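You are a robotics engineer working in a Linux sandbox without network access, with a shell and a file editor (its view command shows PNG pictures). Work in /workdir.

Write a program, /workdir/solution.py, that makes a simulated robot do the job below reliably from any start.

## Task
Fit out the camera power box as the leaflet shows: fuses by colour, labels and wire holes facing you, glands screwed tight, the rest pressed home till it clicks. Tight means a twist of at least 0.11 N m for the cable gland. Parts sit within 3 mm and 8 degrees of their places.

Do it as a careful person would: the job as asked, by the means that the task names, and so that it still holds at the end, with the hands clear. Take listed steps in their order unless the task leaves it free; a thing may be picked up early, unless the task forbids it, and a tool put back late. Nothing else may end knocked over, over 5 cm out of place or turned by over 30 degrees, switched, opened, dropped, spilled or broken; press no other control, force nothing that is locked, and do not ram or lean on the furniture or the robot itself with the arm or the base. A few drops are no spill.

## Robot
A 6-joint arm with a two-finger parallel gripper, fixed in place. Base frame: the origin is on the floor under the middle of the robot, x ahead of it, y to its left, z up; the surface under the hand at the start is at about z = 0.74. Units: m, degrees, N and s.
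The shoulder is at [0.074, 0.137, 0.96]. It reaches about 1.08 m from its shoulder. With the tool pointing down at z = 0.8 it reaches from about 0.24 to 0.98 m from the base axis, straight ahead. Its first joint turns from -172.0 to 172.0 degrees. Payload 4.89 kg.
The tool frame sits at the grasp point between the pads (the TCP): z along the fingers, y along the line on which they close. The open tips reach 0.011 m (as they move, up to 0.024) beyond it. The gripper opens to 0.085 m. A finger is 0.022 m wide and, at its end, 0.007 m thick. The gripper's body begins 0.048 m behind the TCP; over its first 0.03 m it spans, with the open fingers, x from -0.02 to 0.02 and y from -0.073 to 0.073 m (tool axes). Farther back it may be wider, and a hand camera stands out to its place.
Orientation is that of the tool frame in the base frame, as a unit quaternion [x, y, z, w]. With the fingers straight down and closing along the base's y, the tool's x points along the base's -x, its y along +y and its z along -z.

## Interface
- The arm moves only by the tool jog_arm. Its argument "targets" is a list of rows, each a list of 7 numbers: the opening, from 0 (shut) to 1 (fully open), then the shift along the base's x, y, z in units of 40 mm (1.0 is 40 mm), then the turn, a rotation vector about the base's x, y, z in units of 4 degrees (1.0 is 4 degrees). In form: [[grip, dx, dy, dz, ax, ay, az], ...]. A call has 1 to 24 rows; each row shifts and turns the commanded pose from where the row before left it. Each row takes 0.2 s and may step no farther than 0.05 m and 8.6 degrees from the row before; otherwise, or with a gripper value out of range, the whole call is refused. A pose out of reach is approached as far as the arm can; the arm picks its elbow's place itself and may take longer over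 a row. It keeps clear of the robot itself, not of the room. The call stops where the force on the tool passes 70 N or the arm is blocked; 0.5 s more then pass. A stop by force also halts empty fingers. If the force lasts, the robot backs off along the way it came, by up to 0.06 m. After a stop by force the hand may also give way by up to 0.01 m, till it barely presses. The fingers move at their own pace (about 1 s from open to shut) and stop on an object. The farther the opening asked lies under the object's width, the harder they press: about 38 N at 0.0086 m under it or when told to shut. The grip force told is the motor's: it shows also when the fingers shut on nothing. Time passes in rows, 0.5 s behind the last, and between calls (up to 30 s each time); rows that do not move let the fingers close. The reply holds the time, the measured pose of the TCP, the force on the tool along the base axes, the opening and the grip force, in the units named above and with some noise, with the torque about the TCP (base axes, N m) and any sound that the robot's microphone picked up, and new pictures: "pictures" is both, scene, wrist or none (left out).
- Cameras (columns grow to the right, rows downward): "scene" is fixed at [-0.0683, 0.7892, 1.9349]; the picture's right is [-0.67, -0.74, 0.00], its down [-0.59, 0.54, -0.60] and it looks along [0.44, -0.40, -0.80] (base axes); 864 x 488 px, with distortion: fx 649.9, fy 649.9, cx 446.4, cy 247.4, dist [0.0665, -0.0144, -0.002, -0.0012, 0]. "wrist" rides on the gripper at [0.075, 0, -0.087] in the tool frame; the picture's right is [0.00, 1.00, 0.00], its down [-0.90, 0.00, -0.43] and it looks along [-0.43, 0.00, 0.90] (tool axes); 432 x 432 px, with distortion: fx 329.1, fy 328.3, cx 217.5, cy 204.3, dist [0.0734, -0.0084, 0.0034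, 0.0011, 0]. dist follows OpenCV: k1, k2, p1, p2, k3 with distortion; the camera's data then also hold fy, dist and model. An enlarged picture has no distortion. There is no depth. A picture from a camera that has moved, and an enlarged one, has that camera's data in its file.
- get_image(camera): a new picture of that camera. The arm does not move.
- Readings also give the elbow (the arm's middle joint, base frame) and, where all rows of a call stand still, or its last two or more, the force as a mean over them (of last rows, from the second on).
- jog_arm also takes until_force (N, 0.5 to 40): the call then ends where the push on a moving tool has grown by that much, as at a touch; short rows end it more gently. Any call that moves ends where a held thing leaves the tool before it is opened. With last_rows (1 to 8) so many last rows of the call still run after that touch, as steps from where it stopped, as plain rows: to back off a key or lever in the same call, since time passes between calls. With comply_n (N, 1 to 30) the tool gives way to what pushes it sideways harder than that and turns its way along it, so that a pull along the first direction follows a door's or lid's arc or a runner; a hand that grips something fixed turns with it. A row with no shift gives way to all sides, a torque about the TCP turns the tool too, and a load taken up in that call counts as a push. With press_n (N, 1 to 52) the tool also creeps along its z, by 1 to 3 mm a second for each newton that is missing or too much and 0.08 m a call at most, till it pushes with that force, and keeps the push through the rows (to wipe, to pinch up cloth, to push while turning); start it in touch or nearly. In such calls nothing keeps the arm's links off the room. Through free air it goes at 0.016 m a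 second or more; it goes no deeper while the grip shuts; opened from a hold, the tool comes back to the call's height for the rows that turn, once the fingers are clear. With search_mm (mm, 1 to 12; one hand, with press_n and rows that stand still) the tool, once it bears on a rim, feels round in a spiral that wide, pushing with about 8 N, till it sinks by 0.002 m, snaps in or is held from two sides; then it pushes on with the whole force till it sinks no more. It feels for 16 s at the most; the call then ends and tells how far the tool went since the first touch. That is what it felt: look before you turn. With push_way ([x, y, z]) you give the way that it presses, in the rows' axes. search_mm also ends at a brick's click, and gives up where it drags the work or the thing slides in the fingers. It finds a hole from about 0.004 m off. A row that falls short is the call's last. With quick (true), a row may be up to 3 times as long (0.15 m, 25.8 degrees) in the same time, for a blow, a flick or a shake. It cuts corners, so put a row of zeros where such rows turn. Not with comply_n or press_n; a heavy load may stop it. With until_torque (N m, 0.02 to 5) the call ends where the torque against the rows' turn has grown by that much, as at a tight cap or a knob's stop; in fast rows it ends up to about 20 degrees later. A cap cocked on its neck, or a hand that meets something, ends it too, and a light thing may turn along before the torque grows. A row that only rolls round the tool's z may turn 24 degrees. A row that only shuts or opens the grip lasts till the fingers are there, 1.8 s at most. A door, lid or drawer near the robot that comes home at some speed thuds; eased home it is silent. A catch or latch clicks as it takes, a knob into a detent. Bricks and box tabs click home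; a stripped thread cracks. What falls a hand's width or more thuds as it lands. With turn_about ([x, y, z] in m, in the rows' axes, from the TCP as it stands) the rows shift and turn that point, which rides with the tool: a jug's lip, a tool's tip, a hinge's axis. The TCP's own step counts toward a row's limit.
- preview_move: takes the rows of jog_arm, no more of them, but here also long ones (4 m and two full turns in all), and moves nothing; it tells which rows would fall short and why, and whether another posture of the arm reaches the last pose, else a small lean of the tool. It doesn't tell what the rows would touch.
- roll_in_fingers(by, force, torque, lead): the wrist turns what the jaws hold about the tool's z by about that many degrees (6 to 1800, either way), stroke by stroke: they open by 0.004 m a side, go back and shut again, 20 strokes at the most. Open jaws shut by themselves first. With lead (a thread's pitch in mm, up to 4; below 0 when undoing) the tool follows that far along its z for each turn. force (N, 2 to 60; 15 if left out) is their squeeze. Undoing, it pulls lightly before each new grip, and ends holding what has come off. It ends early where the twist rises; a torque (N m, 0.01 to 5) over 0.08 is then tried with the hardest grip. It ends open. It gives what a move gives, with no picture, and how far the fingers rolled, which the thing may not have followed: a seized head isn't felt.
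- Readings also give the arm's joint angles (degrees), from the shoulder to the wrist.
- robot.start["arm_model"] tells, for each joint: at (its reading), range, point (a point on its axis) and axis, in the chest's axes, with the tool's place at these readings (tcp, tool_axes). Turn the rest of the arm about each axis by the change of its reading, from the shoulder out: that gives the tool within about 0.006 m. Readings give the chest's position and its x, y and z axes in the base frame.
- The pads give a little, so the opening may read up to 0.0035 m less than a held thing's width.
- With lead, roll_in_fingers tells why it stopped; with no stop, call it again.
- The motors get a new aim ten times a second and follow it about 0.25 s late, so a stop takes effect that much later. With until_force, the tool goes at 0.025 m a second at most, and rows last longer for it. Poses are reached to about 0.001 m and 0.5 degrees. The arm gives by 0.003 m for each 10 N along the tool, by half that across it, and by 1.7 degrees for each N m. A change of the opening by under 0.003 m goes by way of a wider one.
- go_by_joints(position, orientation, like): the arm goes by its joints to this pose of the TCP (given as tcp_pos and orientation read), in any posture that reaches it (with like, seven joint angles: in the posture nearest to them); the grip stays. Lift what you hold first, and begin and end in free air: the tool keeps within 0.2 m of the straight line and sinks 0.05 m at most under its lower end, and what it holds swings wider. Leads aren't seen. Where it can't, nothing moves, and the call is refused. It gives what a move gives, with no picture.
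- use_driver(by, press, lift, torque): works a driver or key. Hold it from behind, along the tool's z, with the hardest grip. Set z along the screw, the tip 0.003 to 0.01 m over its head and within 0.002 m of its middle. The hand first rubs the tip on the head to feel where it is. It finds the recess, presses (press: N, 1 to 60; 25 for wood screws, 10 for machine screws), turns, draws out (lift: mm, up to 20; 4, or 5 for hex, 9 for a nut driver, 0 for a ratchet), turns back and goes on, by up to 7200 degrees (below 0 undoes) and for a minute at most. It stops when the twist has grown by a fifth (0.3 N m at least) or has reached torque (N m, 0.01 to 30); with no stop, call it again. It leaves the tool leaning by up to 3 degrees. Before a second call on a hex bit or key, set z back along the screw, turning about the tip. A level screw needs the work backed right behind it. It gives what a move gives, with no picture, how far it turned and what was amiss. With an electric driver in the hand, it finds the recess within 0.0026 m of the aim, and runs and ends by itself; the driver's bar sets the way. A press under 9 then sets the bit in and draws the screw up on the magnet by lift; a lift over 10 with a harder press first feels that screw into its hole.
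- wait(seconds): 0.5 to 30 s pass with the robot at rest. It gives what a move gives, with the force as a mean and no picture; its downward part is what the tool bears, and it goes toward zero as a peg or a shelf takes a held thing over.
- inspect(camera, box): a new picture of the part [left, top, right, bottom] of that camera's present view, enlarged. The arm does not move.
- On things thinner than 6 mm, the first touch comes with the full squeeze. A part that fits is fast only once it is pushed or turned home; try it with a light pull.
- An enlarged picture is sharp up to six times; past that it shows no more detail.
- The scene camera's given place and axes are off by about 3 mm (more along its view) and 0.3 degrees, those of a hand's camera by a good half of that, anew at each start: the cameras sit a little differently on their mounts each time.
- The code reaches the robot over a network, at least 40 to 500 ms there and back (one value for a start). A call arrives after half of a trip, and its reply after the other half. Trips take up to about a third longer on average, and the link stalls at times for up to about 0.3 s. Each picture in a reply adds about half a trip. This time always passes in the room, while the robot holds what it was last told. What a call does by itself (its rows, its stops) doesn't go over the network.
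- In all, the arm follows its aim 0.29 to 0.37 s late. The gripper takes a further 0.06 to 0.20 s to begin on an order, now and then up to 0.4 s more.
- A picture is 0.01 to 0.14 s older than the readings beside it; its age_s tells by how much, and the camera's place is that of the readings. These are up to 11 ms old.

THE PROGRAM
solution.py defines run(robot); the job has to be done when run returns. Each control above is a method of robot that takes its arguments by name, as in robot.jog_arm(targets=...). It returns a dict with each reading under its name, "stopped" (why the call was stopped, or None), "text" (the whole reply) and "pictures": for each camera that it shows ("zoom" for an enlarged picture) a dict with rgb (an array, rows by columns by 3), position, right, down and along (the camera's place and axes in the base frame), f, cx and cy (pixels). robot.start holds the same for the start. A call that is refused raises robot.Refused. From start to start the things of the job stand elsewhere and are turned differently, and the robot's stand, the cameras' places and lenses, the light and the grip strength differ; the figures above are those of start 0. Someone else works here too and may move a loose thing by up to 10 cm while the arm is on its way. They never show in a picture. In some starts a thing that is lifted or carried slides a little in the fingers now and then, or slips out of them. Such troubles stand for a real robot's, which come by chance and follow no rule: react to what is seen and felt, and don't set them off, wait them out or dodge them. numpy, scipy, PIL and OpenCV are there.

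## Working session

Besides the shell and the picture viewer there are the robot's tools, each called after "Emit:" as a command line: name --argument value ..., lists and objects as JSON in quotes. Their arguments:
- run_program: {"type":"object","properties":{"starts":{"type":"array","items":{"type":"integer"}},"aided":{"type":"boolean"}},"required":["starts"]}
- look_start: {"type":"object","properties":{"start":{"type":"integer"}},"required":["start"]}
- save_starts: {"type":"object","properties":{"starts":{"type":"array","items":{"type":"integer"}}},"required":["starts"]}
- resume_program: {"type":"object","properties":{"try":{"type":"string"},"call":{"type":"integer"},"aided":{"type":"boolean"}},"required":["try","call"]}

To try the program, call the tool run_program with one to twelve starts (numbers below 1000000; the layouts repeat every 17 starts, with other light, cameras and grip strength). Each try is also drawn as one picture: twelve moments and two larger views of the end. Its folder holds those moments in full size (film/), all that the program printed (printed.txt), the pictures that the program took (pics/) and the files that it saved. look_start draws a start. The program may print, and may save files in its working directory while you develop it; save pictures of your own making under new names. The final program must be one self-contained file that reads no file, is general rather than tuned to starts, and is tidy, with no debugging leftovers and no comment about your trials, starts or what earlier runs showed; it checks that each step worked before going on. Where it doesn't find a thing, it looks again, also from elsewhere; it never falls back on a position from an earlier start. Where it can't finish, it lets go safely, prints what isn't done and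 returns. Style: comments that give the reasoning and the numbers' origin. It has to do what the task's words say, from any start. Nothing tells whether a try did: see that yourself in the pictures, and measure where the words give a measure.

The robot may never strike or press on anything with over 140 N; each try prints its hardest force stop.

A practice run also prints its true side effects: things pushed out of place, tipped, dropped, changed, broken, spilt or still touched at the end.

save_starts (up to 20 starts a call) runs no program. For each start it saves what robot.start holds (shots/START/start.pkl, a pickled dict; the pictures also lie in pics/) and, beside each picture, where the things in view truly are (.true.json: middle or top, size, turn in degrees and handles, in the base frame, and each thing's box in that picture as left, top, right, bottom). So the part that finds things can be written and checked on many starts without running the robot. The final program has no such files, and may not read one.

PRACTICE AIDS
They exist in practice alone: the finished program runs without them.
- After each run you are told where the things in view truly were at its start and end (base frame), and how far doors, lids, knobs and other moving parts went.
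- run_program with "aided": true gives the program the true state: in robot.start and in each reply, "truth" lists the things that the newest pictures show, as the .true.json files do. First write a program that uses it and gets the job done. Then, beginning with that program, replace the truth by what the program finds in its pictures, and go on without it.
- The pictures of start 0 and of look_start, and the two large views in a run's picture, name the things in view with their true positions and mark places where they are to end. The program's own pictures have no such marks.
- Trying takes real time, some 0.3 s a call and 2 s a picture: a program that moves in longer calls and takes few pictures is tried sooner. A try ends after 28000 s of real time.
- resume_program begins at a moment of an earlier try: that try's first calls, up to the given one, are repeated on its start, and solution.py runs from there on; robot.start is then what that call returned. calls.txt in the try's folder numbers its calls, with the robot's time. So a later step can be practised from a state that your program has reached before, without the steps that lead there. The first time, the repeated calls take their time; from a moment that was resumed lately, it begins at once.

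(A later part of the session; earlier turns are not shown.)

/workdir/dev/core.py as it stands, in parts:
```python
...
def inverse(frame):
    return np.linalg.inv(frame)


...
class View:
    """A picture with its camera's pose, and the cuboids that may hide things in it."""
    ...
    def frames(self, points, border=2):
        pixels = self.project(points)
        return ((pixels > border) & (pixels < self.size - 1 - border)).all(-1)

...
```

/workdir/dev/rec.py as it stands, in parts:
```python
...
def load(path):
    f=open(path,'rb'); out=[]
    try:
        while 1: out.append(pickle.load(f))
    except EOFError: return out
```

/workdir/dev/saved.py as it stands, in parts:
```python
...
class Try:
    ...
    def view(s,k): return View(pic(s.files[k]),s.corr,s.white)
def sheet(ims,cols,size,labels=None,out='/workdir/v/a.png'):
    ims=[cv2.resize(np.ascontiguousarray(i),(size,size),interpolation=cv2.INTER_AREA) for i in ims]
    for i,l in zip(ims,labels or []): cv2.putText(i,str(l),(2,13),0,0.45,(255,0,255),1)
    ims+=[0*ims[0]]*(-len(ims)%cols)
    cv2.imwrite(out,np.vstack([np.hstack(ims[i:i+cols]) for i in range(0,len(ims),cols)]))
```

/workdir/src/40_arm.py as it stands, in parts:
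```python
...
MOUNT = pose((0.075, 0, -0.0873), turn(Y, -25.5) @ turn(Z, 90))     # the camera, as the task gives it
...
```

Emit:
run_program --starts '[100,101,102,103,104,105,106,107,108,109,110,111]'

```text
start 100: the program ran to its end; ended at 1618 s after 945 calls; force stops 0; side effects: none; picture: runs/021_start100/film.png
truly, at the start (base frame, m): standby battery middle [0.512, -0.08, 0.774], turned -67.0 degrees; purple blade fuse middle [0.643, 0.638, 0.751], turned -166.0 degrees; green terminal block middle [0.596, 0.581, 0.759], turned -106.0 degrees; orange blade fuse middle [0.689, 0.7, 0.751], turned -42.0 degrees; green terminal block middle [0.804, 0.375, 0.751], turned 178.0 degrees; red blade fuse middle [0.635, 0.496, 0.751], turned -98.0 degrees; green terminal block middle [0.526, 0.62, 0.759], turned -157.0 degrees; purple blade fuse middle [0.664, 0.77, 0.743], turned -37.0 degrees; green terminal block middle [0.708, 0.789, 0.751], turned 168.0 degrees; pink blade fuse middle [0.59, 0.622, 0.751], turned 146.0 degrees; green terminal block middle [0.563, 0.494, 0.759], turned -89.0 degrees; plug-in relay middle [0.516, 0.759, 0.756], turned -34.0 degrees; plug-in relay middle [0.469, 0.739, 0.756], turned 110.0 degrees; surge guard middle [0.476, 0.638, 0.762], turned -33.0 degrees; fuse cover middle [0.79, 0.67, 0.762], turned 176.0 degrees; red terminal cap middle [0.618, -0.024, 0.755], turned 18.0 degrees
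truly, at the end (base frame, m): standby battery middle [0.685, 0.248, 0.784], turned -90.0 degrees; purple blade fuse middle [0.643, 0.436, 0.773], turned 90.0 degrees; green terminal block middle [0.596, 0.382, 0.77], turned -90.0 degrees; orange blade fuse middle [0.643, 0.409, 0.772], turned 90.0 degrees; green terminal block middle [0.596, 0.436, 0.77], turned -90.0 degrees; red blade fuse middle [0.642, 0.382, 0.773], turned 90.0 degrees; green terminal block middle [0.596, 0.409, 0.77], turned -90.0 degrees; purple blade fuse middle [0.643, 0.355, 0.772], turned 90.0 degrees; green terminal block middle [0.597, 0.328, 0.77], turned -90.0 degrees; pink blade fuse middle [0.643, 0.328, 0.773], turned 90.0 degrees; green terminal block middle [0.596, 0.355, 0.77], turned -90.0 degrees; plug-in relay middle [0.696, 0.433, 0.775], turned -90.0 degrees; plug-in relay middle [0.696, 0.387, 0.775], turned -90.0 degrees; surge guard middle [0.697, 0.335, 0.78], turned -90.0 degrees; fuse cover middle [0.642, 0.382, 0.771], turned -90.0 degrees; red terminal cap middle [0.718, 0.248, 0.814], turned 24.0 degrees
Looking again for the battery: the part slipped out on the way.
The box is fitted out.

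start 101: the program ran to its end; ended at 1398 s after 826 calls; force stops 0; side effects: none; picture: runs/021_start101/film.png
truly, at the start (base frame, m): standby battery middle [0.614, -0.14, 0.778], turned 176.0 degrees; purple blade fuse middle [0.565, 0.484, 0.751], turned 39.0 degrees; green terminal block middle [0.648, 0.695, 0.751], turned 132.0 degrees; orange blade fuse middle [0.64, 0.601, 0.751], turned -13.0 degrees; green terminal block middle [0.564, 0.391, 0.759], turned -20.0 degrees; red blade fuse middle [0.57, 0.436, 0.751], turned -26.0 degrees; green terminal block middle [0.828, 0.256, 0.759], turned 49.0 degrees; purple blade fuse middle [0.561, 0.532, 0.751], turned -62.0 degrees; green terminal block middle [0.519, 0.425, 0.751], turned -78.0 degrees; pink blade fuse middle [0.625, 0.548, 0.751], turned 53.0 degrees; green terminal block middle [0.565, 0.683, 0.751], turned 140.0 degrees; plug-in relay middle [0.572, 0.607, 0.764], turned -38.0 degrees; plug-in relay middle [0.88, 0.22, 0.756], turned -61.0 degrees; surge guard middle [0.736, 0.63, 0.761], turned 169.0 degrees; fuse cover middle [0.8, 0.49, 0.762], turned -90.0 degrees; red terminal cap middle [0.763, -0.22, 0.747], turned 46.0 degrees
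truly, at the end (base frame, m): standby battery middle [0.734, 0.147, 0.784], turned -90.0 degrees; purple blade fuse middle [0.693, 0.255, 0.773], turned 90.0 degrees; green terminal block middle [0.647, 0.228, 0.77], turned -90.0 degrees; orange blade fuse middle [0.692, 0.309, 0.773], turned 90.0 degrees; green terminal block middle [0.646, 0.309, 0.77], turned -90.0 degrees; red blade fuse middle [0.692, 0.282, 0.773], turned 90.0 degrees; green terminal block middle [0.647, 0.255, 0.77], turned -90.0 degrees; purple blade fuse middle [0.693, 0.336, 0.773], turned 90.0 degrees; green terminal block middle [0.646, 0.336, 0.77], turned -90.0 degrees; pink blade fuse middle [0.693, 0.228, 0.772], turned 90.0 degrees; green terminal block middle [0.646, 0.282, 0.77], turned -90.0 degrees; plug-in relay middle [0.746, 0.288, 0.775], turned -90.0 degrees; plug-in relay middle [0.746, 0.334, 0.774], turned -90.0 degrees; surge guard middle [0.747, 0.235, 0.78], turned -90.0 degrees; fuse cover middle [0.692, 0.282, 0.771], turned -90.0 degrees; red terminal cap middle [0.767, 0.147, 0.814], turned 31.0 degrees
The box is fitted out.

start 102: the program ran to its end; ended at 2059 s after 968 calls; force stops 0; side effects: none; picture: runs/021_start102/film.png
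truly, at the start (base frame, m): standby battery middle [0.463, -0.197, 0.778], turned 5.0 degrees; purple blade fuse middle [0.445, 0.32, 0.751], turned 6.0 degrees; green terminal block middle [0.776, 0.525, 0.748], turned -2.0 degrees; orange blade fuse middle [0.605, 0.478, 0.751], turned -126.0 degrees; green terminal block middle [0.414, 0.38, 0.751], turned 165.0 degrees; red blade fuse middle [0.459, 0.388, 0.751], turned -30.0 degrees; green terminal block middle [0.478, 0.499, 0.759], turned -100.0 degrees; purple blade fuse middle [0.588, 0.437, 0.751], turned -76.0 degrees; green terminal block middle [0.473, 0.348, 0.759], turned -12.0 degrees; pink blade fuse middle [0.475, 0.455, 0.751], turned -151.0 degrees; green terminal block middle [0.409, 0.503, 0.751], turned -86.0 degrees; plug-in relay middle [0.606, 0.385, 0.764], turned -6.0 degrees; plug-in relay middle [0.504, 0.642, 0.756], turned -31.0 degrees; surge guard middle [0.655, 0.619, 0.761], turned -74.0 degrees; fuse cover middle [0.7, 0.44, 0.762], turned -90.0 degrees; red terminal cap middle [0.584, -0.027, 0.755], turned 35.0 degrees
truly, at the end (base frame, m): standby battery middle [0.634, 0.098, 0.784], turned -90.0 degrees; purple blade fuse middle [0.591, 0.286, 0.773], turned 90.0 degrees; green terminal block middle [0.546, 0.178, 0.77], turned -90.0 degrees; orange blade fuse middle [0.591, 0.259, 0.772], turned 90.0 degrees; green terminal block middle [0.546, 0.259, 0.77], turned -90.0 degrees; red blade fuse middle [0.591, 0.232, 0.773], turned 90.0 degrees; green terminal block middle [0.546, 0.286, 0.77], turned -90.0 degrees; purple blade fuse middle [0.591, 0.205, 0.772], turned -90.0 degrees; green terminal block middle [0.546, 0.205, 0.77], turned -90.0 degrees; pink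 blade fuse middle [0.592, 0.178, 0.773], turned 90.0 degrees; green terminal block middle [0.546, 0.232, 0.77], turned -89.0 degrees; plug-in relay middle [0.645, 0.283, 0.775], turned -90.0 degrees; plug-in relay middle [0.646, 0.237, 0.774], turned -90.0 degrees; surge guard middle [0.646, 0.185, 0.78], turned -90.0 degrees; fuse cover middle [0.592, 0.232, 0.771], turned -90.0 degrees; red terminal cap middle [0.667, 0.098, 0.814], turned 25.0 degrees
Looking again for the gland: the part slipped out on the way.
Looking again for the red fuse: the red fuse has slid and needs a new grip.
Looking again for the relay: the relay does not stand in its place.
The box is fitted out.

start 103: the program ran to its end; ended at 1697 s after 963 calls; force stops 0; side effects: none; picture: runs/021_start103/film.png
truly, at the start (base frame, m): standby battery middle [0.501, -0.058, 0.778], turned -108.0 degrees; purple blade fuse middle [0.502, 0.472, 0.751], turned -32.0 degrees; green terminal block middle [0.602, 0.405, 0.759], turned -30.0 degrees; orange blade fuse middle [0.58, 0.497, 0.751], turned -47.0 degrees; green terminal block middle [0.592, 0.436, 0.759], turned 95.0 degrees; red blade fuse middle [0.532, 0.372, 0.751], turned -127.0 degrees; green terminal block middle [0.51, 0.199, 0.759], turned 79.0 degrees; purple blade fuse middle [0.47, 0.55, 0.743], turned -86.0 degrees; green terminal block middle [0.462, 0.228, 0.751], turned 145.0 degrees; pink blade fuse middle [0.554, 0.423, 0.758], turned 21.0 degrees; green terminal block middle [0.864, 0.173, 0.751], turned -113.0 degrees; plug-in relay middle [0.454, 0.391, 0.754], turned 55.0 degrees; plug-in relay middle [0.657, 0.389, 0.764], turned -172.0 degrees; surge guard middle [0.598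, 0.592, 0.761], turned 21.0 degrees; fuse cover middle [0.75, 0.44, 0.762], turned -90.0 degrees; red terminal cap middle [0.717, -0.167, 0.755], turned 179.0 degrees
truly, at the end (base frame, m): standby battery middle [0.684, 0.098, 0.784], turned -89.0 degrees; purple blade fuse middle [0.642, 0.287, 0.772], turned 90.0 degrees; green terminal block middle [0.596, 0.233, 0.77], turned -90.0 degrees; orange blade fuse middle [0.642, 0.26, 0.773], turned 90.0 degrees; green terminal block middle [0.596, 0.287, 0.77], turned -90.0 degrees; red blade fuse middle [0.643, 0.233, 0.772], turned 90.0 degrees; green terminal block middle [0.596, 0.206, 0.77], turned -90.0 degrees; purple blade fuse middle [0.642, 0.206, 0.773], turned 90.0 degrees; green terminal block middle [0.596, 0.26, 0.77], turned -90.0 degrees; pink blade fuse middle [0.642, 0.179, 0.773], turned 90.0 degrees; green terminal block middle [0.596, 0.179, 0.77], turned -90.0 degrees; plug-in relay middle [0.696, 0.238, 0.775], turned -90.0 degrees; plug-in relay middle [0.696, 0.283, 0.775], turned -89.0 degrees; surge guard middle [0.696, 0.186, 0.78], turned -90.0 degrees; fuse cover middle [0.642, 0.233, 0.771], turned -90.0 degrees; red terminal cap middle [0.717, 0.098, 0.814], turned -134.0 degrees
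Looking again for the gland: the gland is not where it was.
Looking again for the purple fuse: the fingers did not close squarely on the purple fuse.
Looking again for the pink fuse: the pink fuse is not where it was.
The box is fitted out.

start 104: the program ran to its end; ended at 1496 s after 926 calls; force stops 0; side effects: none; picture: runs/021_start104/film.png
truly, at the start (base frame, m): standby battery middle [0.562, -0.18, 0.778], turned 63.0 degrees; purple blade fuse middle [0.601, 0.37, 0.751], turned -165.0 degrees; green terminal block middle [0.644, 0.539, 0.747], turned 12.0 degrees; orange blade fuse middle [0.539, 0.495, 0.751], turned 58.0 degrees; green terminal block middle [0.508, 0.299, 0.759], turned 172.0 degrees; red blade fuse middle [0.577, 0.288, 0.751], turned 31.0 degrees; green terminal block middle [0.564, 0.544, 0.751], turned 120.0 degrees; purple blade fuse middle [0.526, 0.437, 0.751], turned 112.0 degrees; green terminal block middle [0.462, 0.37, 0.751], turned -143.0 degrees; pink blade fuse middle [0.515, 0.466, 0.751], turned -66.0 degrees; green terminal block middle [0.615, 0.416, 0.759], turned 2.0 degrees; plug-in relay middle [0.512, 0.362, 0.764], turned -128.0 degrees; plug-in relay middle [0.519, 0.116, 0.764], turned -93.0 degrees; surge guard middle [0.639, 0.573, 0.761], turned -81.0 degrees; fuse cover middle [0.774, 0.474, 0.762], turned -168.0 degrees; cable gland middle [0.646, -0.147, 0.764], turned 95.0 degrees
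truly, at the end (base frame, m): standby battery middle [0.684, 0.047, 0.784], turned -90.0 degrees; purple blade fuse middle [0.642, 0.155, 0.773], turned 90.0 degrees; green terminal block middle [0.596, 0.128, 0.77], turned -90.0 degrees; orange blade fuse middle [0.642, 0.209, 0.773], turned 90.0 degrees; green terminal block middle [0.596, 0.209, 0.77], turned -90.0 degrees; red blade fuse middle [0.642, 0.182, 0.773], turned -90.0 degrees; green terminal block middle [0.596, 0.182, 0.77], turned -90.0 degrees; purple blade fuse middle [0.642, 0.236, 0.772], turned 90.0 degrees; green terminal block middle [0.596, 0.236, 0.77], turned -90.0 degrees; pink blade fuse middle [0.642, 0.128, 0.773], turned 90.0 degrees; green terminal block middle [0.596, 0.155, 0.77], turned -90.0 degrees; plug-in relay middle [0.696, 0.233, 0.775], turned -90.0 degrees; plug-in relay middle [0.696, 0.187, 0.775], turned -90.0 degrees; surge guard middle [0.696, 0.135, 0.78], turned -90.0 degrees; fuse cover middle [0.642, 0.182, 0.771], turned -90.0 degrees; red terminal cap middle [0.717, 0.047, 0.814], turned 67.0 degrees
Looking again for the red fuse: the red fuse met something on its way down.
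Looking again for the terminal block: the fingers did not close squarely on the terminal block.
The box is fitted out.

start 105: the program ran to its end; ended at 1707 s after 1045 calls; force stops 0; side effects: none; picture: runs/021_start105/film.png
truly, at the start (base frame, m): standby battery middle [0.591, -0.02, 0.778], turned -156.0 degrees; purple blade fuse middle [0.569, 0.442, 0.759], turned 134.0 degrees; green terminal block middle [0.625, 0.347, 0.759], turned -90.0 degrees; orange blade fuse middle [0.582, 0.555, 0.751], turned -99.0 degrees; green terminal block middle [0.458, 0.303, 0.751], turned -168.0 degrees; red blade fuse middle [0.469, 0.426, 0.743], turned 105.0 degrees; green terminal block middle [0.584, 0.367, 0.759], turned -54.0 degrees; purple blade fuse middle [0.468, 0.597, 0.743], turned 14.0 degrees; green terminal block middle [0.594, 0.508, 0.759], turned -128.0 degrees; pink blade fuse middle [0.52, 0.448, 0.751], turned -121.0 degrees; green terminal block middle [0.526, 0.351, 0.759], turned -1.0 degrees; plug-in relay middle [0.464, 0.507, 0.756], turned 159.0 degrees; plug-in relay middle [0.647, 0.644, 0.75], turned -106.0 degrees; surge guard middle [0.626, 0.591, 0.75], turned -161.0 degrees; fuse cover middle [0.75, 0.44, 0.762], turned -90.0 degrees; red terminal cap middle [0.543, -0.118, 0.755], turned -15.0 degrees
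truly, at the end (base frame, m): standby battery middle [0.684, 0.097, 0.784], turned -90.0 degrees; purple blade fuse middle [0.642, 0.205, 0.772], turned -90.0 degrees; green terminal block middle [0.596, 0.178, 0.77], turned -90.0 degrees; orange blade fuse middle [0.643, 0.259, 0.773], turned 90.0 degrees; green terminal block middle [0.596, 0.286, 0.77], turned -90.0 degrees; red blade fuse middle [0.642, 0.232, 0.773], turned 90.0 degrees; green terminal block middle [0.596, 0.205, 0.77], turned -90.0 degrees; purple blade fuse middle [0.642, 0.286, 0.772], turned 90.0 degrees; green terminal block middle [0.596, 0.259, 0.77], turned -90.0 degrees; pink blade fuse middle [0.642, 0.178, 0.772], turned 90.0 degrees; green terminal block middle [0.596, 0.232, 0.77], turned -90.0 degrees; plug-in relay middle [0.696, 0.283, 0.775], turned -90.0 degrees; plug-in relay middle [0.696, 0.237, 0.775], turned -90.0 degrees; surge guard middle [0.696, 0.185, 0.78], turned -89.0 degrees; fuse cover middle [0.642, 0.232, 0.771], turned -90.0 degrees; red terminal cap middle [0.717, 0.097, 0.814], turned 30.0 degrees
Looking again for the purple fuse: the purple fuse is not where it was.
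Looking again for the terminal block: the terminal block is not where it was.
Looking again for the relay: the part slipped out on the way.
The box is fitted out.

start 106: the program ran to its end; ended at 1396 s after 828 calls; force stops 0; side effects: none; picture: runs/021_start106/film.png
truly, at the start (base frame, m): standby battery middle [0.621, -0.193, 0.774], turned 121.0 degrees; purple blade fuse middle [0.596, 0.483, 0.751], turned -71.0 degrees; green terminal block middle [0.505, 0.583, 0.759], turned -93.0 degrees; orange blade fuse middle [0.551, 0.678, 0.743], turned -46.0 degrees; green terminal block middle [0.463, 0.539, 0.751], turned -65.0 degrees; red blade fuse middle [0.521, 0.453, 0.751], turned -47.0 degrees; green terminal block middle [0.465, 0.174, 0.751], turned 71.0 degrees; purple blade fuse middle [0.46, 0.596, 0.743], turned -28.0 degrees; green terminal block middle [0.498, 0.666, 0.751], turned 123.0 degrees; pink blade fuse middle [0.513, 0.512, 0.751], turned 141.0 degrees; green terminal block middle [0.638, 0.518, 0.759], turned -73.0 degrees; plug-in relay middle [0.471, 0.4, 0.756], turned -69.0 degrees; plug-in relay middle [0.791, 0.277, 0.764], turned -91.0 degrees; surge guard middle [0.521, 0.395, 0.769], turned 147.0 degrees; fuse cover middle [0.682, 0.701, 0.754], turned 108.0 degrees; red terminal cap middle [0.561, -0.027, 0.755], turned 31.0 degrees
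truly, at the end (base frame, m): standby battery middle [0.684, 0.147, 0.784], turned -90.0 degrees; purple blade fuse middle [0.642, 0.255, 0.773], turned 90.0 degrees; green terminal block middle [0.596, 0.336, 0.77], turned -90.0 degrees; orange blade fuse middle [0.642, 0.309, 0.773], turned 90.0 degrees; green terminal block middle [0.596, 0.309, 0.77], turned -90.0 degrees; red blade fuse middle [0.643, 0.282, 0.772], turned 90.0 degrees; green terminal block middle [0.597, 0.255, 0.77], turned -90.0 degrees; purple blade fuse middle [0.643, 0.336, 0.773], turned 90.0 degrees; green terminal block middle [0.597, 0.228, 0.77], turned -90.0 degrees; pink blade fuse middle [0.643, 0.228, 0.772], turned 90.0 degrees; green terminal block middle [0.596, 0.282, 0.77], turned -90.0 degrees; plug-in relay middle [0.696, 0.287, 0.775], turned -90.0 degrees; plug-in relay middle [0.696, 0.333, 0.775], turned -89.0 degrees; surge guard middle [0.697, 0.235, 0.78], turned -90.0 degrees; fuse cover middle [0.642, 0.282, 0.771], turned 90.0 degrees; red terminal cap middle [0.717, 0.147, 0.814], turned 10.0 degrees
Looking again for the purple fuse: the purple fuse has shifted too far in the fingers.
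The box is fitted out.

start 107: the program ran to its end; ended at 1939 s after 991 calls; force stops 0; side effects: none; picture: runs/021_start107/film.png
truly, at the start (base frame, m): standby battery middle [0.551, -0.124, 0.778], turned 56.0 degrees; purple blade fuse middle [0.509, 0.349, 0.751], turned -71.0 degrees; green terminal block middle [0.589, 0.496, 0.759], turned -70.0 degrees; orange blade fuse middle [0.517, 0.427, 0.751], turned 158.0 degrees; green terminal block middle [0.475, 0.542, 0.751], turned 151.0 degrees; red blade fuse middle [0.577, 0.288, 0.751], turned 35.0 degrees; green terminal block middle [0.785, 0.12, 0.759], turned -123.0 degrees; purple blade fuse middle [0.472, 0.489, 0.743], turned 57.0 degrees; green terminal block middle [0.647, 0.302, 0.759], turned -87.0 degrees; pink blade fuse middle [0.547, 0.379, 0.751], turned -28.0 degrees; green terminal block middle [0.519, 0.087, 0.759], turned -135.0 degrees; plug-in relay middle [0.526, 0.499, 0.764], turned -129.0 degrees; plug-in relay middle [0.458, 0.242, 0.754], turned 180.0 degrees; surge guard middle [0.593, 0.368, 0.769], turned 12.0 degrees; fuse cover middle [0.75, 0.39, 0.762], turned -90.0 degrees; red terminal cap middle [0.468, 0.064, 0.747], turned -115.0 degrees
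truly, at the end (base frame, m): standby battery middle [0.684, 0.048, 0.784], turned -90.0 degrees; purple blade fuse middle [0.642, 0.237, 0.772], turned 90.0 degrees; green terminal block middle [0.596, 0.183, 0.77], turned -90.0 degrees; orange blade fuse middle [0.642, 0.21, 0.772], turned 90.0 degrees; green terminal block middle [0.596, 0.129, 0.77], turned -90.0 degrees; red blade fuse middle [0.643, 0.183, 0.772], turned 90.0 degrees; green terminal block middle [0.596, 0.156, 0.77], turned -90.0 degrees; purple blade fuse middle [0.642, 0.156, 0.773], turned 90.0 degrees; green terminal block middle [0.596, 0.21, 0.77], turned -90.0 degrees; pink blade fuse middle [0.643, 0.129, 0.772], turned 90.0 degrees; green terminal block middle [0.596, 0.237, 0.77], turned -90.0 degrees; plug-in relay middle [0.696, 0.234, 0.775], turned -89.0 degrees; plug-in relay middle [0.696, 0.188, 0.775], turned -90.0 degrees; surge guard middle [0.696, 0.136, 0.78], turned -91.0 degrees; fuse cover middle [0.642, 0.183, 0.771], turned -90.0 degrees; red terminal cap middle [0.717, 0.048, 0.814], turned -115.0 degrees
Looking again for the red fuse: the fingers did not close squarely on the red fuse.
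Looking again for the pink fuse: the pink fuse has slipped out of the fingers.
Looking again for the terminal block: the terminal block is not where it was.
The box is fitted out.

start 108: the program ran to its end; ended at 1661 s after 935 calls; force stops 0; side effects: none; picture: runs/021_start108/film.png
truly, at the start (base frame, m): standby battery middle [0.845, -0.059, 0.777], turned 69.0 degrees; purple blade fuse middle [0.661, 0.544, 0.751], turned 117.0 degrees; green terminal block middle [0.559, 0.438, 0.751], turned 28.0 degrees; orange blade fuse middle [0.683, 0.672, 0.751], turned -99.0 degrees; green terminal block middle [0.557, 0.563, 0.751], turned 139.0 degrees; red blade fuse middle [0.603, 0.474, 0.751], turned 52.0 degrees; green terminal block middle [0.631, 0.382, 0.759], turned -116.0 degrees; purple blade fuse middle [0.627, 0.672, 0.751], turned -96.0 degrees; green terminal block middle [0.628, 0.509, 0.759], turned 165.0 degrees; pink blade fuse middle [0.581, 0.643, 0.743], turned 51.0 degrees; green terminal block middle [0.616, 0.645, 0.759], turned 83.0 degrees; plug-in relay middle [0.779, 0.784, 0.756], turned 3.0 degrees; plug-in relay middle [0.574, 0.748, 0.756], turned 90.0 degrees; surge guard middle [0.77, 0.571, 0.769], turned 17.0 degrees; fuse cover middle [0.85, 0.59, 0.762], turned -90.0 degrees; red terminal cap middle [0.571, 0.248, 0.747], turned 22.0 degrees
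truly, at the end (base frame, m): standby battery middle [0.786, 0.247, 0.784], turned -90.0 degrees; purple blade fuse middle [0.743, 0.356, 0.773], turned 90.0 degrees; green terminal block middle [0.696, 0.436, 0.77], turned -90.0 degrees; orange blade fuse middle [0.743, 0.41, 0.772], turned 90.0 degrees; green terminal block middle [0.696, 0.409, 0.77], turned -89.0 degrees; red blade fuse middle [0.743, 0.383, 0.773], turned 90.0 degrees; green terminal block middle [0.697, 0.355, 0.77], turned -90.0 degrees; purple blade fuse middle [0.743, 0.437, 0.772], turned 90.0 degrees; green terminal block middle [0.697, 0.328, 0.77], turned -90.0 degrees; pink blade fuse middle [0.743, 0.329, 0.773], turned 90.0 degrees; green terminal block middle [0.696, 0.382, 0.77], turned -90.0 degrees; plug-in relay middle [0.796, 0.388, 0.775], turned -90.0 degrees; plug-in relay middle [0.796, 0.434, 0.775], turned -90.0 degrees; surge guard middle [0.797, 0.336, 0.78], turned -90.0 degrees; fuse cover middle [0.742, 0.382, 0.771], turned -90.0 degrees; red terminal cap middle [0.819, 0.247, 0.814], turned 19.0 degrees
Looking again for the terminal block: the terminal block is not where it was.
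The box is fitted out.

start 109: the program ran to its end; ended at 955 s after 583 calls; force stops 0; side effects: none; picture: runs/021_start109/film.png
truly, at the start (base frame, m): standby battery middle [0.507, -0.021, 0.778], turned -61.0 degrees; purple blade fuse middle [0.53, 0.456, 0.751], turned -55.0 degrees; green terminal block middle [0.583, 0.685, 0.751], turned 67.0 degrees; orange blade fuse middle [0.595, 0.621, 0.751], turned 41.0 degrees; green terminal block middle [0.522, 0.696, 0.751], turned 179.0 degrees; red blade fuse middle [0.609, 0.515, 0.755], turned -8.0 degrees; green terminal block middle [0.657, 0.631, 0.759], turned 3.0 degrees; purple blade fuse middle [0.56, 0.587, 0.759], turned -90.0 degrees; green terminal block middle [0.514, 0.426, 0.759], turned -107.0 degrees; pink blade fuse middle [0.461, 0.507, 0.743], turned 169.0 degrees; green terminal block middle [0.65, 0.467, 0.759], turned -63.0 degrees; plug-in relay middle [0.5, 0.643, 0.764], turned -62.0 degrees; plug-in relay middle [0.473, 0.42, 0.756], turned -174.0 degrees; surge guard middle [0.511, 0.557, 0.769], turned -62.0 degrees; fuse cover middle [0.771, 0.629, 0.762], turned 165.0 degrees; red terminal cap middle [0.555, 0.084, 0.755], turned -19.0 degrees
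truly, at the end (base frame, m): standby battery middle [0.506, -0.022, 0.778], turned -61.0 degrees; purple blade fuse middle [0.642, 0.305, 0.772], turned 90.0 degrees; green terminal block middle [0.583, 0.685, 0.751], turned 67.0 degrees; orange blade fuse middle [0.641, 0.359, 0.772], turned 90.0 degrees; green terminal block middle [0.522, 0.696, 0.751], turned 179.0 degrees; red blade fuse middle [0.641, 0.332, 0.772], turned 90.0 degrees; green terminal block middle [0.654, 0.645, 0.755], turned 4.0 degrees; purple blade fuse middle [0.642, 0.386, 0.773], turned -90.0 degrees; green terminal block middle [0.502, 0.444, 0.755], turned -179.0 degrees; pink blade fuse middle [0.642, 0.278, 0.772], turned 90.0 degrees; green terminal block middle [0.64, 0.48, 0.756], turned -66.0 degrees; plug-in relay middle [0.546, 0.671, 0.759], turned -90.0 degrees; plug-in relay middle [0.473, 0.42, 0.756], turned -174.0 degrees; surge guard middle [0.458, 0.57, 0.75], turned -171.0 degrees; fuse cover middle [0.778, 0.677, 0.76], turned 161.0 degrees; red terminal cap middle [0.554, 0.083, 0.755], turned -19.0 degrees
Looking again for the red fuse: the red fuse has slipped out of the fingers.
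Looking again for the purple fuse: the purple fuse is not where it was.
Not fitted: fuse cover, terminal block, terminal block, terminal block, terminal block, terminal block, relay, relay, surge guard, battery, red cap, grey cap

start 110: the program ran to its end; ended at 1421 s after 840 calls; force stops 0; side effects: none; picture: runs/021_start110/film.png
truly, at the start (base frame, m): standby battery middle [0.626, 0.011, 0.778], turned 121.0 degrees; purple blade fuse middle [0.619, 0.392, 0.751], turned -62.0 degrees; green terminal block middle [0.687, 0.44, 0.759], turned 51.0 degrees; orange blade fuse middle [0.678, 0.626, 0.743], turned -121.0 degrees; green terminal block middle [0.556, 0.49, 0.751], turned 138.0 degrees; red blade fuse middle [0.62, 0.468, 0.751], turned 117.0 degrees; green terminal block middle [0.564, 0.414, 0.751], turned 114.0 degrees; purple blade fuse middle [0.561, 0.544, 0.743], turned 148.0 degrees; green terminal block middle [0.63, 0.321, 0.759], turned 1.0 degrees; pink blade fuse middle [0.67, 0.511, 0.758], turned -179.0 degrees; green terminal block middle [0.611, 0.269, 0.759], turned 174.0 degrees; plug-in relay middle [0.739, 0.678, 0.756], turned -172.0 degrees; plug-in relay middle [0.85, 0.596, 0.764], turned 159.0 degrees; surge guard middle [0.678, 0.56, 0.769], turned -155.0 degrees; fuse cover middle [0.85, 0.49, 0.762], turned -90.0 degrees; red terminal cap middle [0.571, 0.171, 0.747], turned -72.0 degrees
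truly, at the end (base frame, m): standby battery middle [0.784, 0.147, 0.784], turned -90.0 degrees; purple blade fuse middle [0.743, 0.255, 0.773], turned 90.0 degrees; green terminal block middle [0.697, 0.282, 0.77], turned -90.0 degrees; orange blade fuse middle [0.742, 0.309, 0.773], turned 90.0 degrees; green terminal block middle [0.697, 0.255, 0.77], turned -90.0 degrees; red blade fuse middle [0.742, 0.282, 0.773], turned 90.0 degrees; green terminal block middle [0.697, 0.228, 0.77], turned -90.0 degrees; purple blade fuse middle [0.743, 0.336, 0.772], turned 90.0 degrees; green terminal block middle [0.697, 0.309, 0.77], turned -90.0 degrees; pink blade fuse middle [0.742, 0.228, 0.773], turned 90.0 degrees; green terminal block middle [0.697, 0.336, 0.77], turned -90.0 degrees; plug-in relay middle [0.797, 0.333, 0.775], turned -90.0 degrees; plug-in relay middle [0.797, 0.288, 0.774], turned -90.0 degrees; surge guard middle [0.797, 0.236, 0.78], turned -90.0 degrees; fuse cover middle [0.743, 0.282, 0.771], turned -90.0 degrees; red terminal cap middle [0.817, 0.147, 0.814], turned -56.0 degrees
Looking again for the gland: the gland has slid and needs a new grip.
Looking again for the gland: the part slipped out on the way.
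The box is fitted out.

start 111: the program ran to its end; ended at 1668 s after 878 calls; force stops 0; side effects: none; picture: runs/021_start111/film.png
truly, at the start (base frame, m): standby battery middle [0.768, -0.284, 0.77], turned 162.0 degrees; purple blade fuse middle [0.622, 0.33, 0.751], turned 115.0 degrees; green terminal block middle [0.569, 0.443, 0.751], turned -53.0 degrees; orange blade fuse middle [0.563, 0.515, 0.743], turned -43.0 degrees; green terminal block middle [0.602, 0.553, 0.759], turned 47.0 degrees; red blade fuse middle [0.61, 0.428, 0.751], turned 8.0 degrees; green terminal block middle [0.565, 0.277, 0.751], turned 5.0 degrees; purple blade fuse middle [0.625, 0.465, 0.751], turned 45.0 degrees; green terminal block middle [0.698, 0.44, 0.759], turned -169.0 degrees; pink blade fuse middle [0.595, 0.481, 0.751], turned -51.0 degrees; green terminal block middle [0.689, 0.538, 0.759], turned 169.0 degrees; plug-in relay middle [0.756, 0.574, 0.756], turned 14.0 degrees; plug-in relay middle [0.633, 0.636, 0.756], turned 76.0 degrees; surge guard middle [0.608, 0.38, 0.769], turned 158.0 degrees; fuse cover middle [0.85, 0.44, 0.762], turned -90.0 degrees; red terminal cap middle [0.828, -0.257, 0.747], turned 75.0 degrees
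truly, at the end (base frame, m): standby battery middle [0.784, 0.098, 0.784], turned -90.0 degrees; purple blade fuse middle [0.742, 0.286, 0.773], turned 90.0 degrees; green terminal block middle [0.697, 0.178, 0.77], turned -90.0 degrees; orange blade fuse middle [0.743, 0.259, 0.772], turned 90.0 degrees; green terminal block middle [0.697, 0.232, 0.77], turned -90.0 degrees; red blade fuse middle [0.743, 0.232, 0.772], turned 90.0 degrees; green terminal block middle [0.697, 0.259, 0.77], turned -89.0 degrees; purple blade fuse middle [0.743, 0.205, 0.773], turned 90.0 degrees; green terminal block middle [0.696, 0.286, 0.77], turned -90.0 degrees; pink blade fuse middle [0.743, 0.178, 0.772], turned 90.0 degrees; green terminal block middle [0.697, 0.205, 0.77], turned -90.0 degrees; plug-in relay middle [0.796, 0.283, 0.775], turned -89.0 degrees; plug-in relay middle [0.797, 0.237, 0.775], turned -90.0 degrees; surge guard middle [0.797, 0.185, 0.78], turned -89.0 degrees; fuse cover middle [0.743, 0.232, 0.771], turned -90.0 degrees; red terminal cap middle [0.817, 0.098, 0.814], turned 57.0 degrees
Looking again for the gland: the gland has slipped out of the fingers.
Looking again for the red fuse: the fingers did not close squarely on the red fuse.
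Looking again for the purple fuse: the purple fuse is not where it was.
Looking again for the relay: the relay has slid and needs a new grip.
The box is fitted out.
```

```bash
cd /workdir/dev; export OMP_NUM_THREADS=1; python3 - <<'E'
from saved import *
T=Try('021',109); ks=[]; p=np.array([0.778,0.677,0.76])
for k,f in enumerate(T.files):
    j=json.load(open(f[:-4]+'.json')); j['rgb']=np.zeros((432,432,3)); v=View(j,T.corr)
    if v.frames(p[None])[0]: ks.append(k)
print(ks,len(T.files))
sheet([np.uint8(T.view(i).rgb[:,:,::-1]) for i in ks[:30]],6,200,[(i,T.calls[i]) for i in ks])
E
```

```text
[16, 17, 19, 38, 39, 128, 133, 134, 201, 204, 211, 212, 221, 222, 224, 229, 230, 243, 246, 253, 254] 255
```

View /workdir/v/a.png

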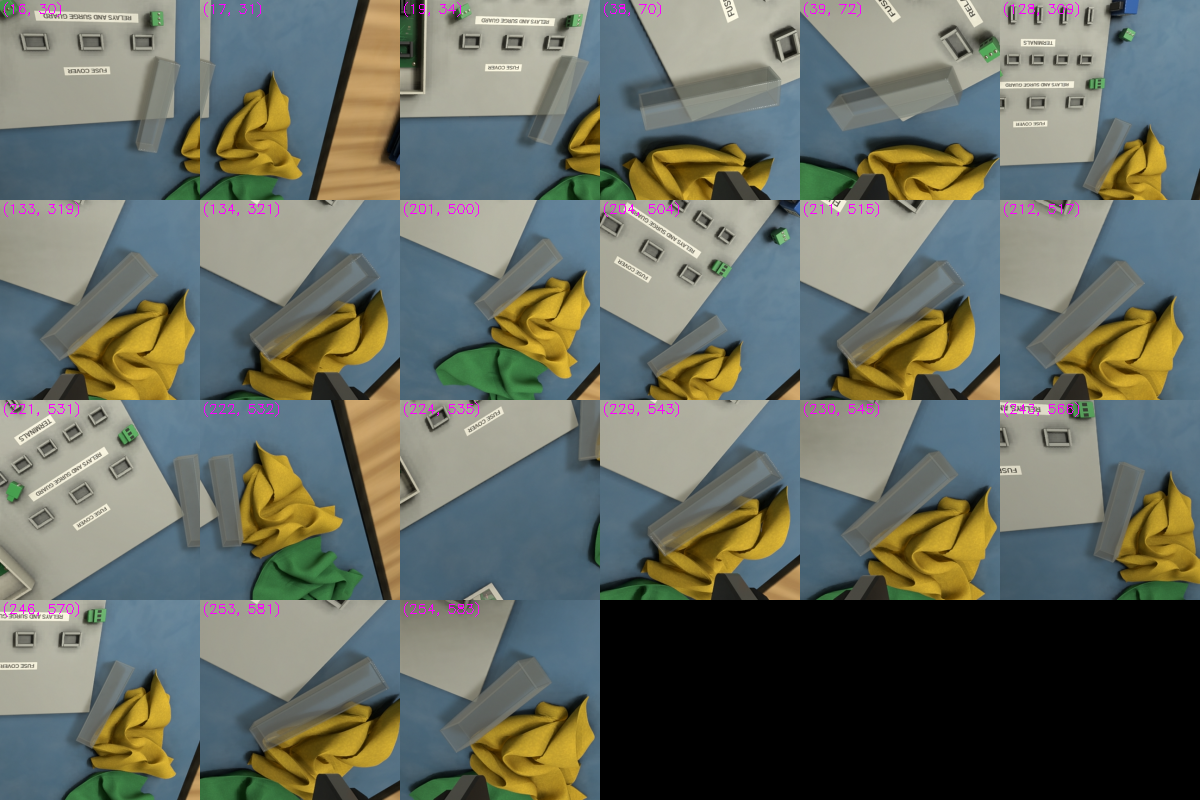

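```bash
cd /workdir/dev; export OMP_NUM_THREADS=1; python3 - <<'E'
from saved import *
T=Try('021',109); ks=list(range(72,120))
sheet([np.uint8(T.view(i).rgb[:,:,::-1]) for i in ks],8,160,[(i,T.calls[i]) for i in ks])
E
```

```text
(no output)
```

View /workdir/v/a.png

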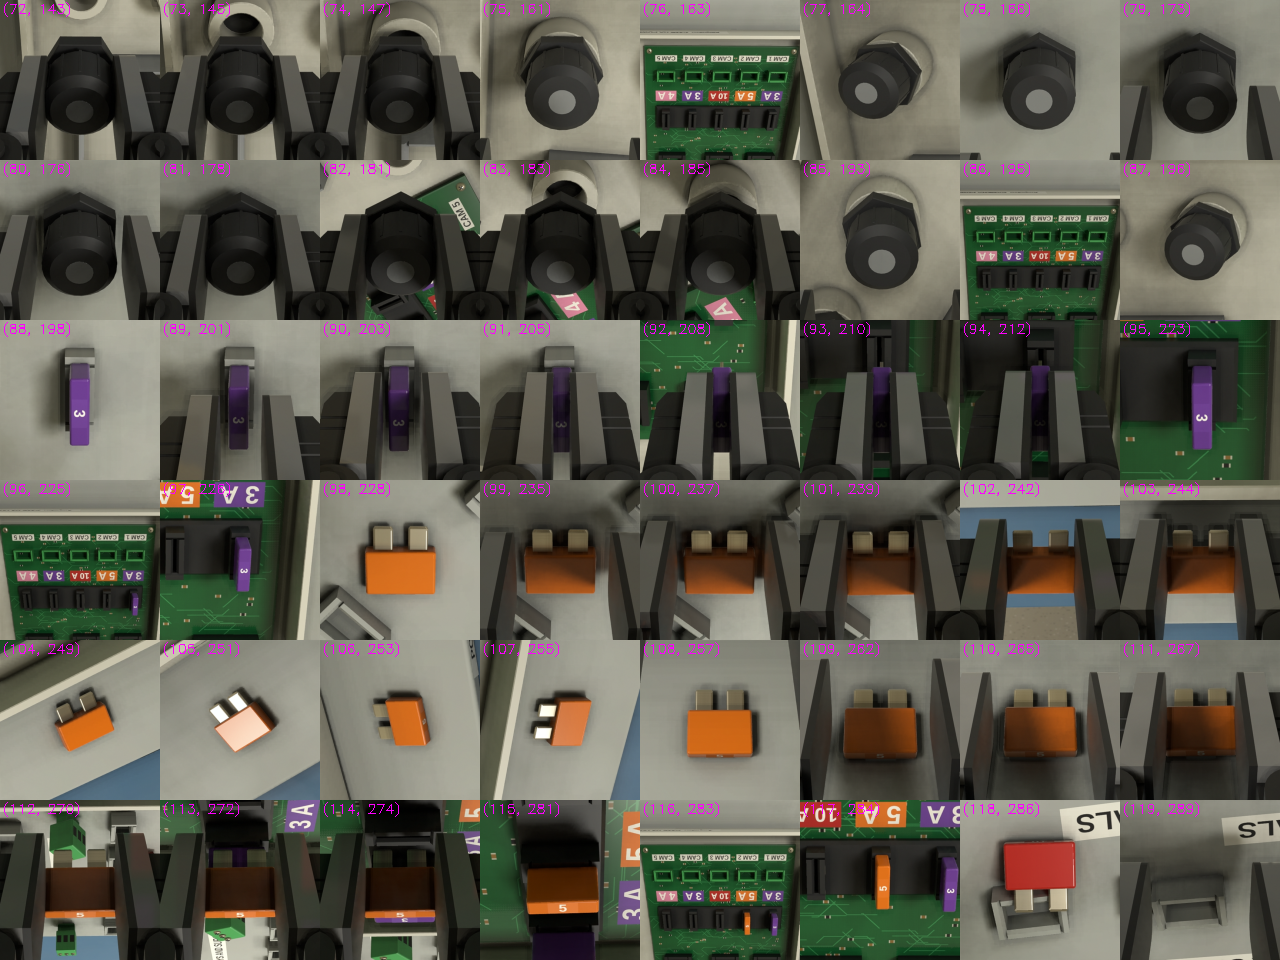

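```bash
cd /workdir/dev; export OMP_NUM_THREADS=1; sed -n 284,312p ../runs/021_start109/calls.txt | tr '\n' ';'; python3 - <<'E'
from saved import *
T=Try('021',109); ks=list(range(118,132))+[14,16]
for k in ks[:6]:
    v=T.view(k); t=v.given@inverse(MOUNT); j=json.load(open(T.files[k][:-4]+'.json')); print(k,T.calls[k],np.array(j['position']))
sheet([np.uint8(T.view(i).rgb[:,:,::-1]) for i in ks],4,300,[(i,T.calls[i]) for i in ks])
E
sed -n 60,198p ../src/40_arm.py
```

```text
284 555.1 s inspect;285 557.7 s jog_arm;286 557.8 s inspect;287 561.8 s jog_arm;288 563.1 s jog_arm;289 563.1 s inspect;290 564.9 s jog_arm;291 566.2 s jog_arm;292 566.3 s inspect;293 567.7 s jog_arm;294 567.8 s inspect;295 570.4 s jog_arm;296 571.5 s jog_arm;297 573.4 s jog_arm;298 575.6 s jog_arm;299 575.6 s inspect;300 577.3 s jog_arm;301 577.4 s inspect;302 579.7 s jog_arm;303 579.8 s inspect;304 582.6 s jog_arm;305 582.7 s inspect;306 582.8 s inspect;307 584.3 s jog_arm;308 584.4 s inspect;309 584.5 s inspect;310 587.5 s jog_arm;311 587.5 s inspect;312 589.9 s jog_arm;118 286 [0.5  0.53 0.92]
119 289 [0.5  0.53 0.85]
120 292 [0.51 0.52 0.85]
121 294 [0.51 0.52 0.85]
122 299 [0.52 0.33 1.05]
123 301 [0.53 0.4  0.99]
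        return np.stack([swing, dot(joint, ahead), joint[..., 2],
                         np.arctan2(link[..., 2], dot(link, ahead)),
                         np.arcsin(np.clip(dot(along, left), -1, 1)), roll], -1)

    @staticmethod
    def _plane(swing):
        c, s = np.cos(swing)[..., None], np.sin(swing)[..., None]
        return c * X + s * Y, c * Y - s * X

    def _wrist(self, stances):
        ahead, left = self._plane(stances[..., 0])
        link = np.cos(stances[..., 3:4]) * ahead + np.sin(stances[..., 3:4]) * Z
        joint = self.base + stances[..., 1:2] * ahead + self.offset * left + stances[..., 2:3] * Z
        return pose(joint, np.stack([link, left, cross(link, left)], -1))

    def tool(self, stances):
        link, left, up, joint = np.moveaxis(self._wrist(stances)[..., :3, :], -1, 0)
        lean, roll = stances[..., 4:5], stances[..., 5:6]
        along = np.sin(lean) * left - np.cos(lean) * up
        x = -np.cos(roll) * link - np.sin(roll) * cross(along, link)
        return pose(joint + self.wrist * link + self.hand * along,
                    np.stack([x, cross(along, x), along], -1))

    def reaches(self, tools, spare=0.0):
        """Within the joints' ranges, and short of the stretched elbow; spare 1 keeps further in.

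        By preview_move, the hand meets the arm when the wrist is drawn in to 0.2 m,
        and the camera meets the wrist at a lean of -1 radian.
        """
        swing, distance, height, pitch, lean, roll = np.moveaxis(self.stance(tools), -1, 0)
        return ((np.hypot(distance, height) < self.upper + self.fore - (5 + 7 * spare) * MM)
                & (distance > 0.23) & (abs(swing) < 2.4) & (abs(pitch) < 1.4)
                & (lean > -0.92) & (lean < 1.2) & (abs(roll) < np.radians(169 - 7 * spare)))

    def bodies(self, tools, hand):
        """The hand's cuboids and, last, the two wrist housings, at each of the tool's poses."""
        housings = cuboids((-65, 60, -55, 55, -55, 55), (-55, 55, -190, -50, -55, 55))
        return np.concatenate([placed(tools, np.vstack([hand, HAND_BODY])),
                               placed(self._wrist(self.stance(tools)), housings)], -3)


class Hand:
    """Moves the tool and takes its pictures."""

    def __init__(self, robot):
        self.robot, self.arm = robot, Arm(robot.start)
        self.sounds, self.offsets = '', []
        self.pops = []           # where the tool was when a catch was heard to let go
        self._take(robot.start)
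        self.opening = self.width
        self.correction, self.white = np.eye(4), 160
        self.lens = View(robot.get_image(camera='wrist')['pictures']['wrist'])

    def _take(self, reply):
        self.reply, self.width = reply, reply['width']
        self.tool = pose(reply['tcp_pos'] + np.median(self.offsets or [0], axis=0),
                         Rotation.from_quat(reply['orientation']).as_matrix())
        self.force = np.array(reply.get('mean force', reply['force']))
        heard = str(reply.get('heard', ''))
        self.sounds += heard
        if 'pop' in heard:
            self.pops.append(self.tool[:3, 3])
        return reply

    @property
    def clicked(self):
        """Whether something has snapped home, and not popped out again."""
        return self.sounds.rfind('snap') > self.sounds.rfind('pop')

    @property
    def holding(self):
        return self.width > self.opening + 2.5 * MM

    def call(self, control, **arguments):
        try:
            return self._take(getattr(self.robot, control)(**arguments))
        except self.robot.Refused as refusal:
            raise Setback(f'the robot refused a move: {refusal}') from None

    def row(self, shift=(0, 0, 0), degrees=(0, 0, 0)):
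        return [float(v) for v in (np.clip(self.opening / OPEN, 0, 1), *np.divide(shift, 0.04),
                                   *np.divide(degrees, 4))]

    def jog(self, rows, **options):
        for first in range(0, len(rows), 24):
            reply = self.call('jog_arm', targets=rows[first:first + 24], **options)
            if reply['stopped'] or 'out of reach' in reply['text']:
                return False
        return True

    def follow(self, tools, stride=0.045, **options):
        """Goes through the poses, counted from the measured one; False if it was stopped."""
        rows, last = [], self.tool
        for tool in tools:
            shift, degrees = tool[:3, 3] - last[:3, 3], turn_between(last, tool)
            count = int(max(np.linalg.norm(shift) / stride, np.linalg.norm(degrees) / 8.5)) + 1
            rows += [self.row(shift / count, degrees / count)] * count
            last = tool
        # Two still rows let the arm come to rest, and make the force reading a mean.
        return self.jog(rows + [self.row()] * 2, **options)

    def settle(self, tool, weights=1):
        """The arm stops up to 3 mm off its aim but reads true, so the rest is made up.

        The joints' play is worth 0.5 mm at the tool; full corrections would rattle in it.
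        """
        for share in (0.9, 0.7, 0.7, 0.7, 0.7):
            error = tool[:3, 3] - self.tool[:3, 3]
            if np.linalg.norm(error * weights) < 0.6 * MM:
                break
            self.follow([shifted(self.tool, share * error)])

    def grip(self, opening):
        self.opening = np.clip(opening, 0, OPEN)
        self.jog([self.row()])

    def look(self, point=None, radius=None, window=None):
        """An enlarged picture of a ball round a point, or of a window of the camera's view."""
        if window is None:
            self.lens.frame = self.tool @ MOUNT @ self.correction
            full = self.lens.size.min()
            half = np.clip(radius / self.lens.pixel_size(point), full / 12, full / 2)
            middle = np.clip(self.lens.project(point), half, self.lens.size - half)
            window = [*(middle - half), *(middle + half)]
        reply = self.robot.inspect(camera='wrist', box=[int(round(v)) for v in window])
        view = View(reply['pictures']['zoom'], self.correction, self.white)
        # The TCP reads a steady millimetre off the camera's place, by which all else is measured.
        self.tool = view.given @ inverse(MOUNT)
        self.offsets.append(self.tool[:3, 3] - self.reply['tcp_pos'])
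        view.blockers = placed(self.tool, np.vstack([fingers(self.width + 3 * MM), HAND_BODY[:1]]))
        return view

    def aimed(self, point, distance, axes, pixel=(216, 130)):
        """The tool's pose that shows the point at a pixel, by default above the fingers."""
        camera = MOUNT @ self.correction
        sight = unit(np.r_[(pixel - self.lens.centre) / self.lens.focal, 1])
        return pose(point - axes @ apply(camera, sight * distance), axes)
```

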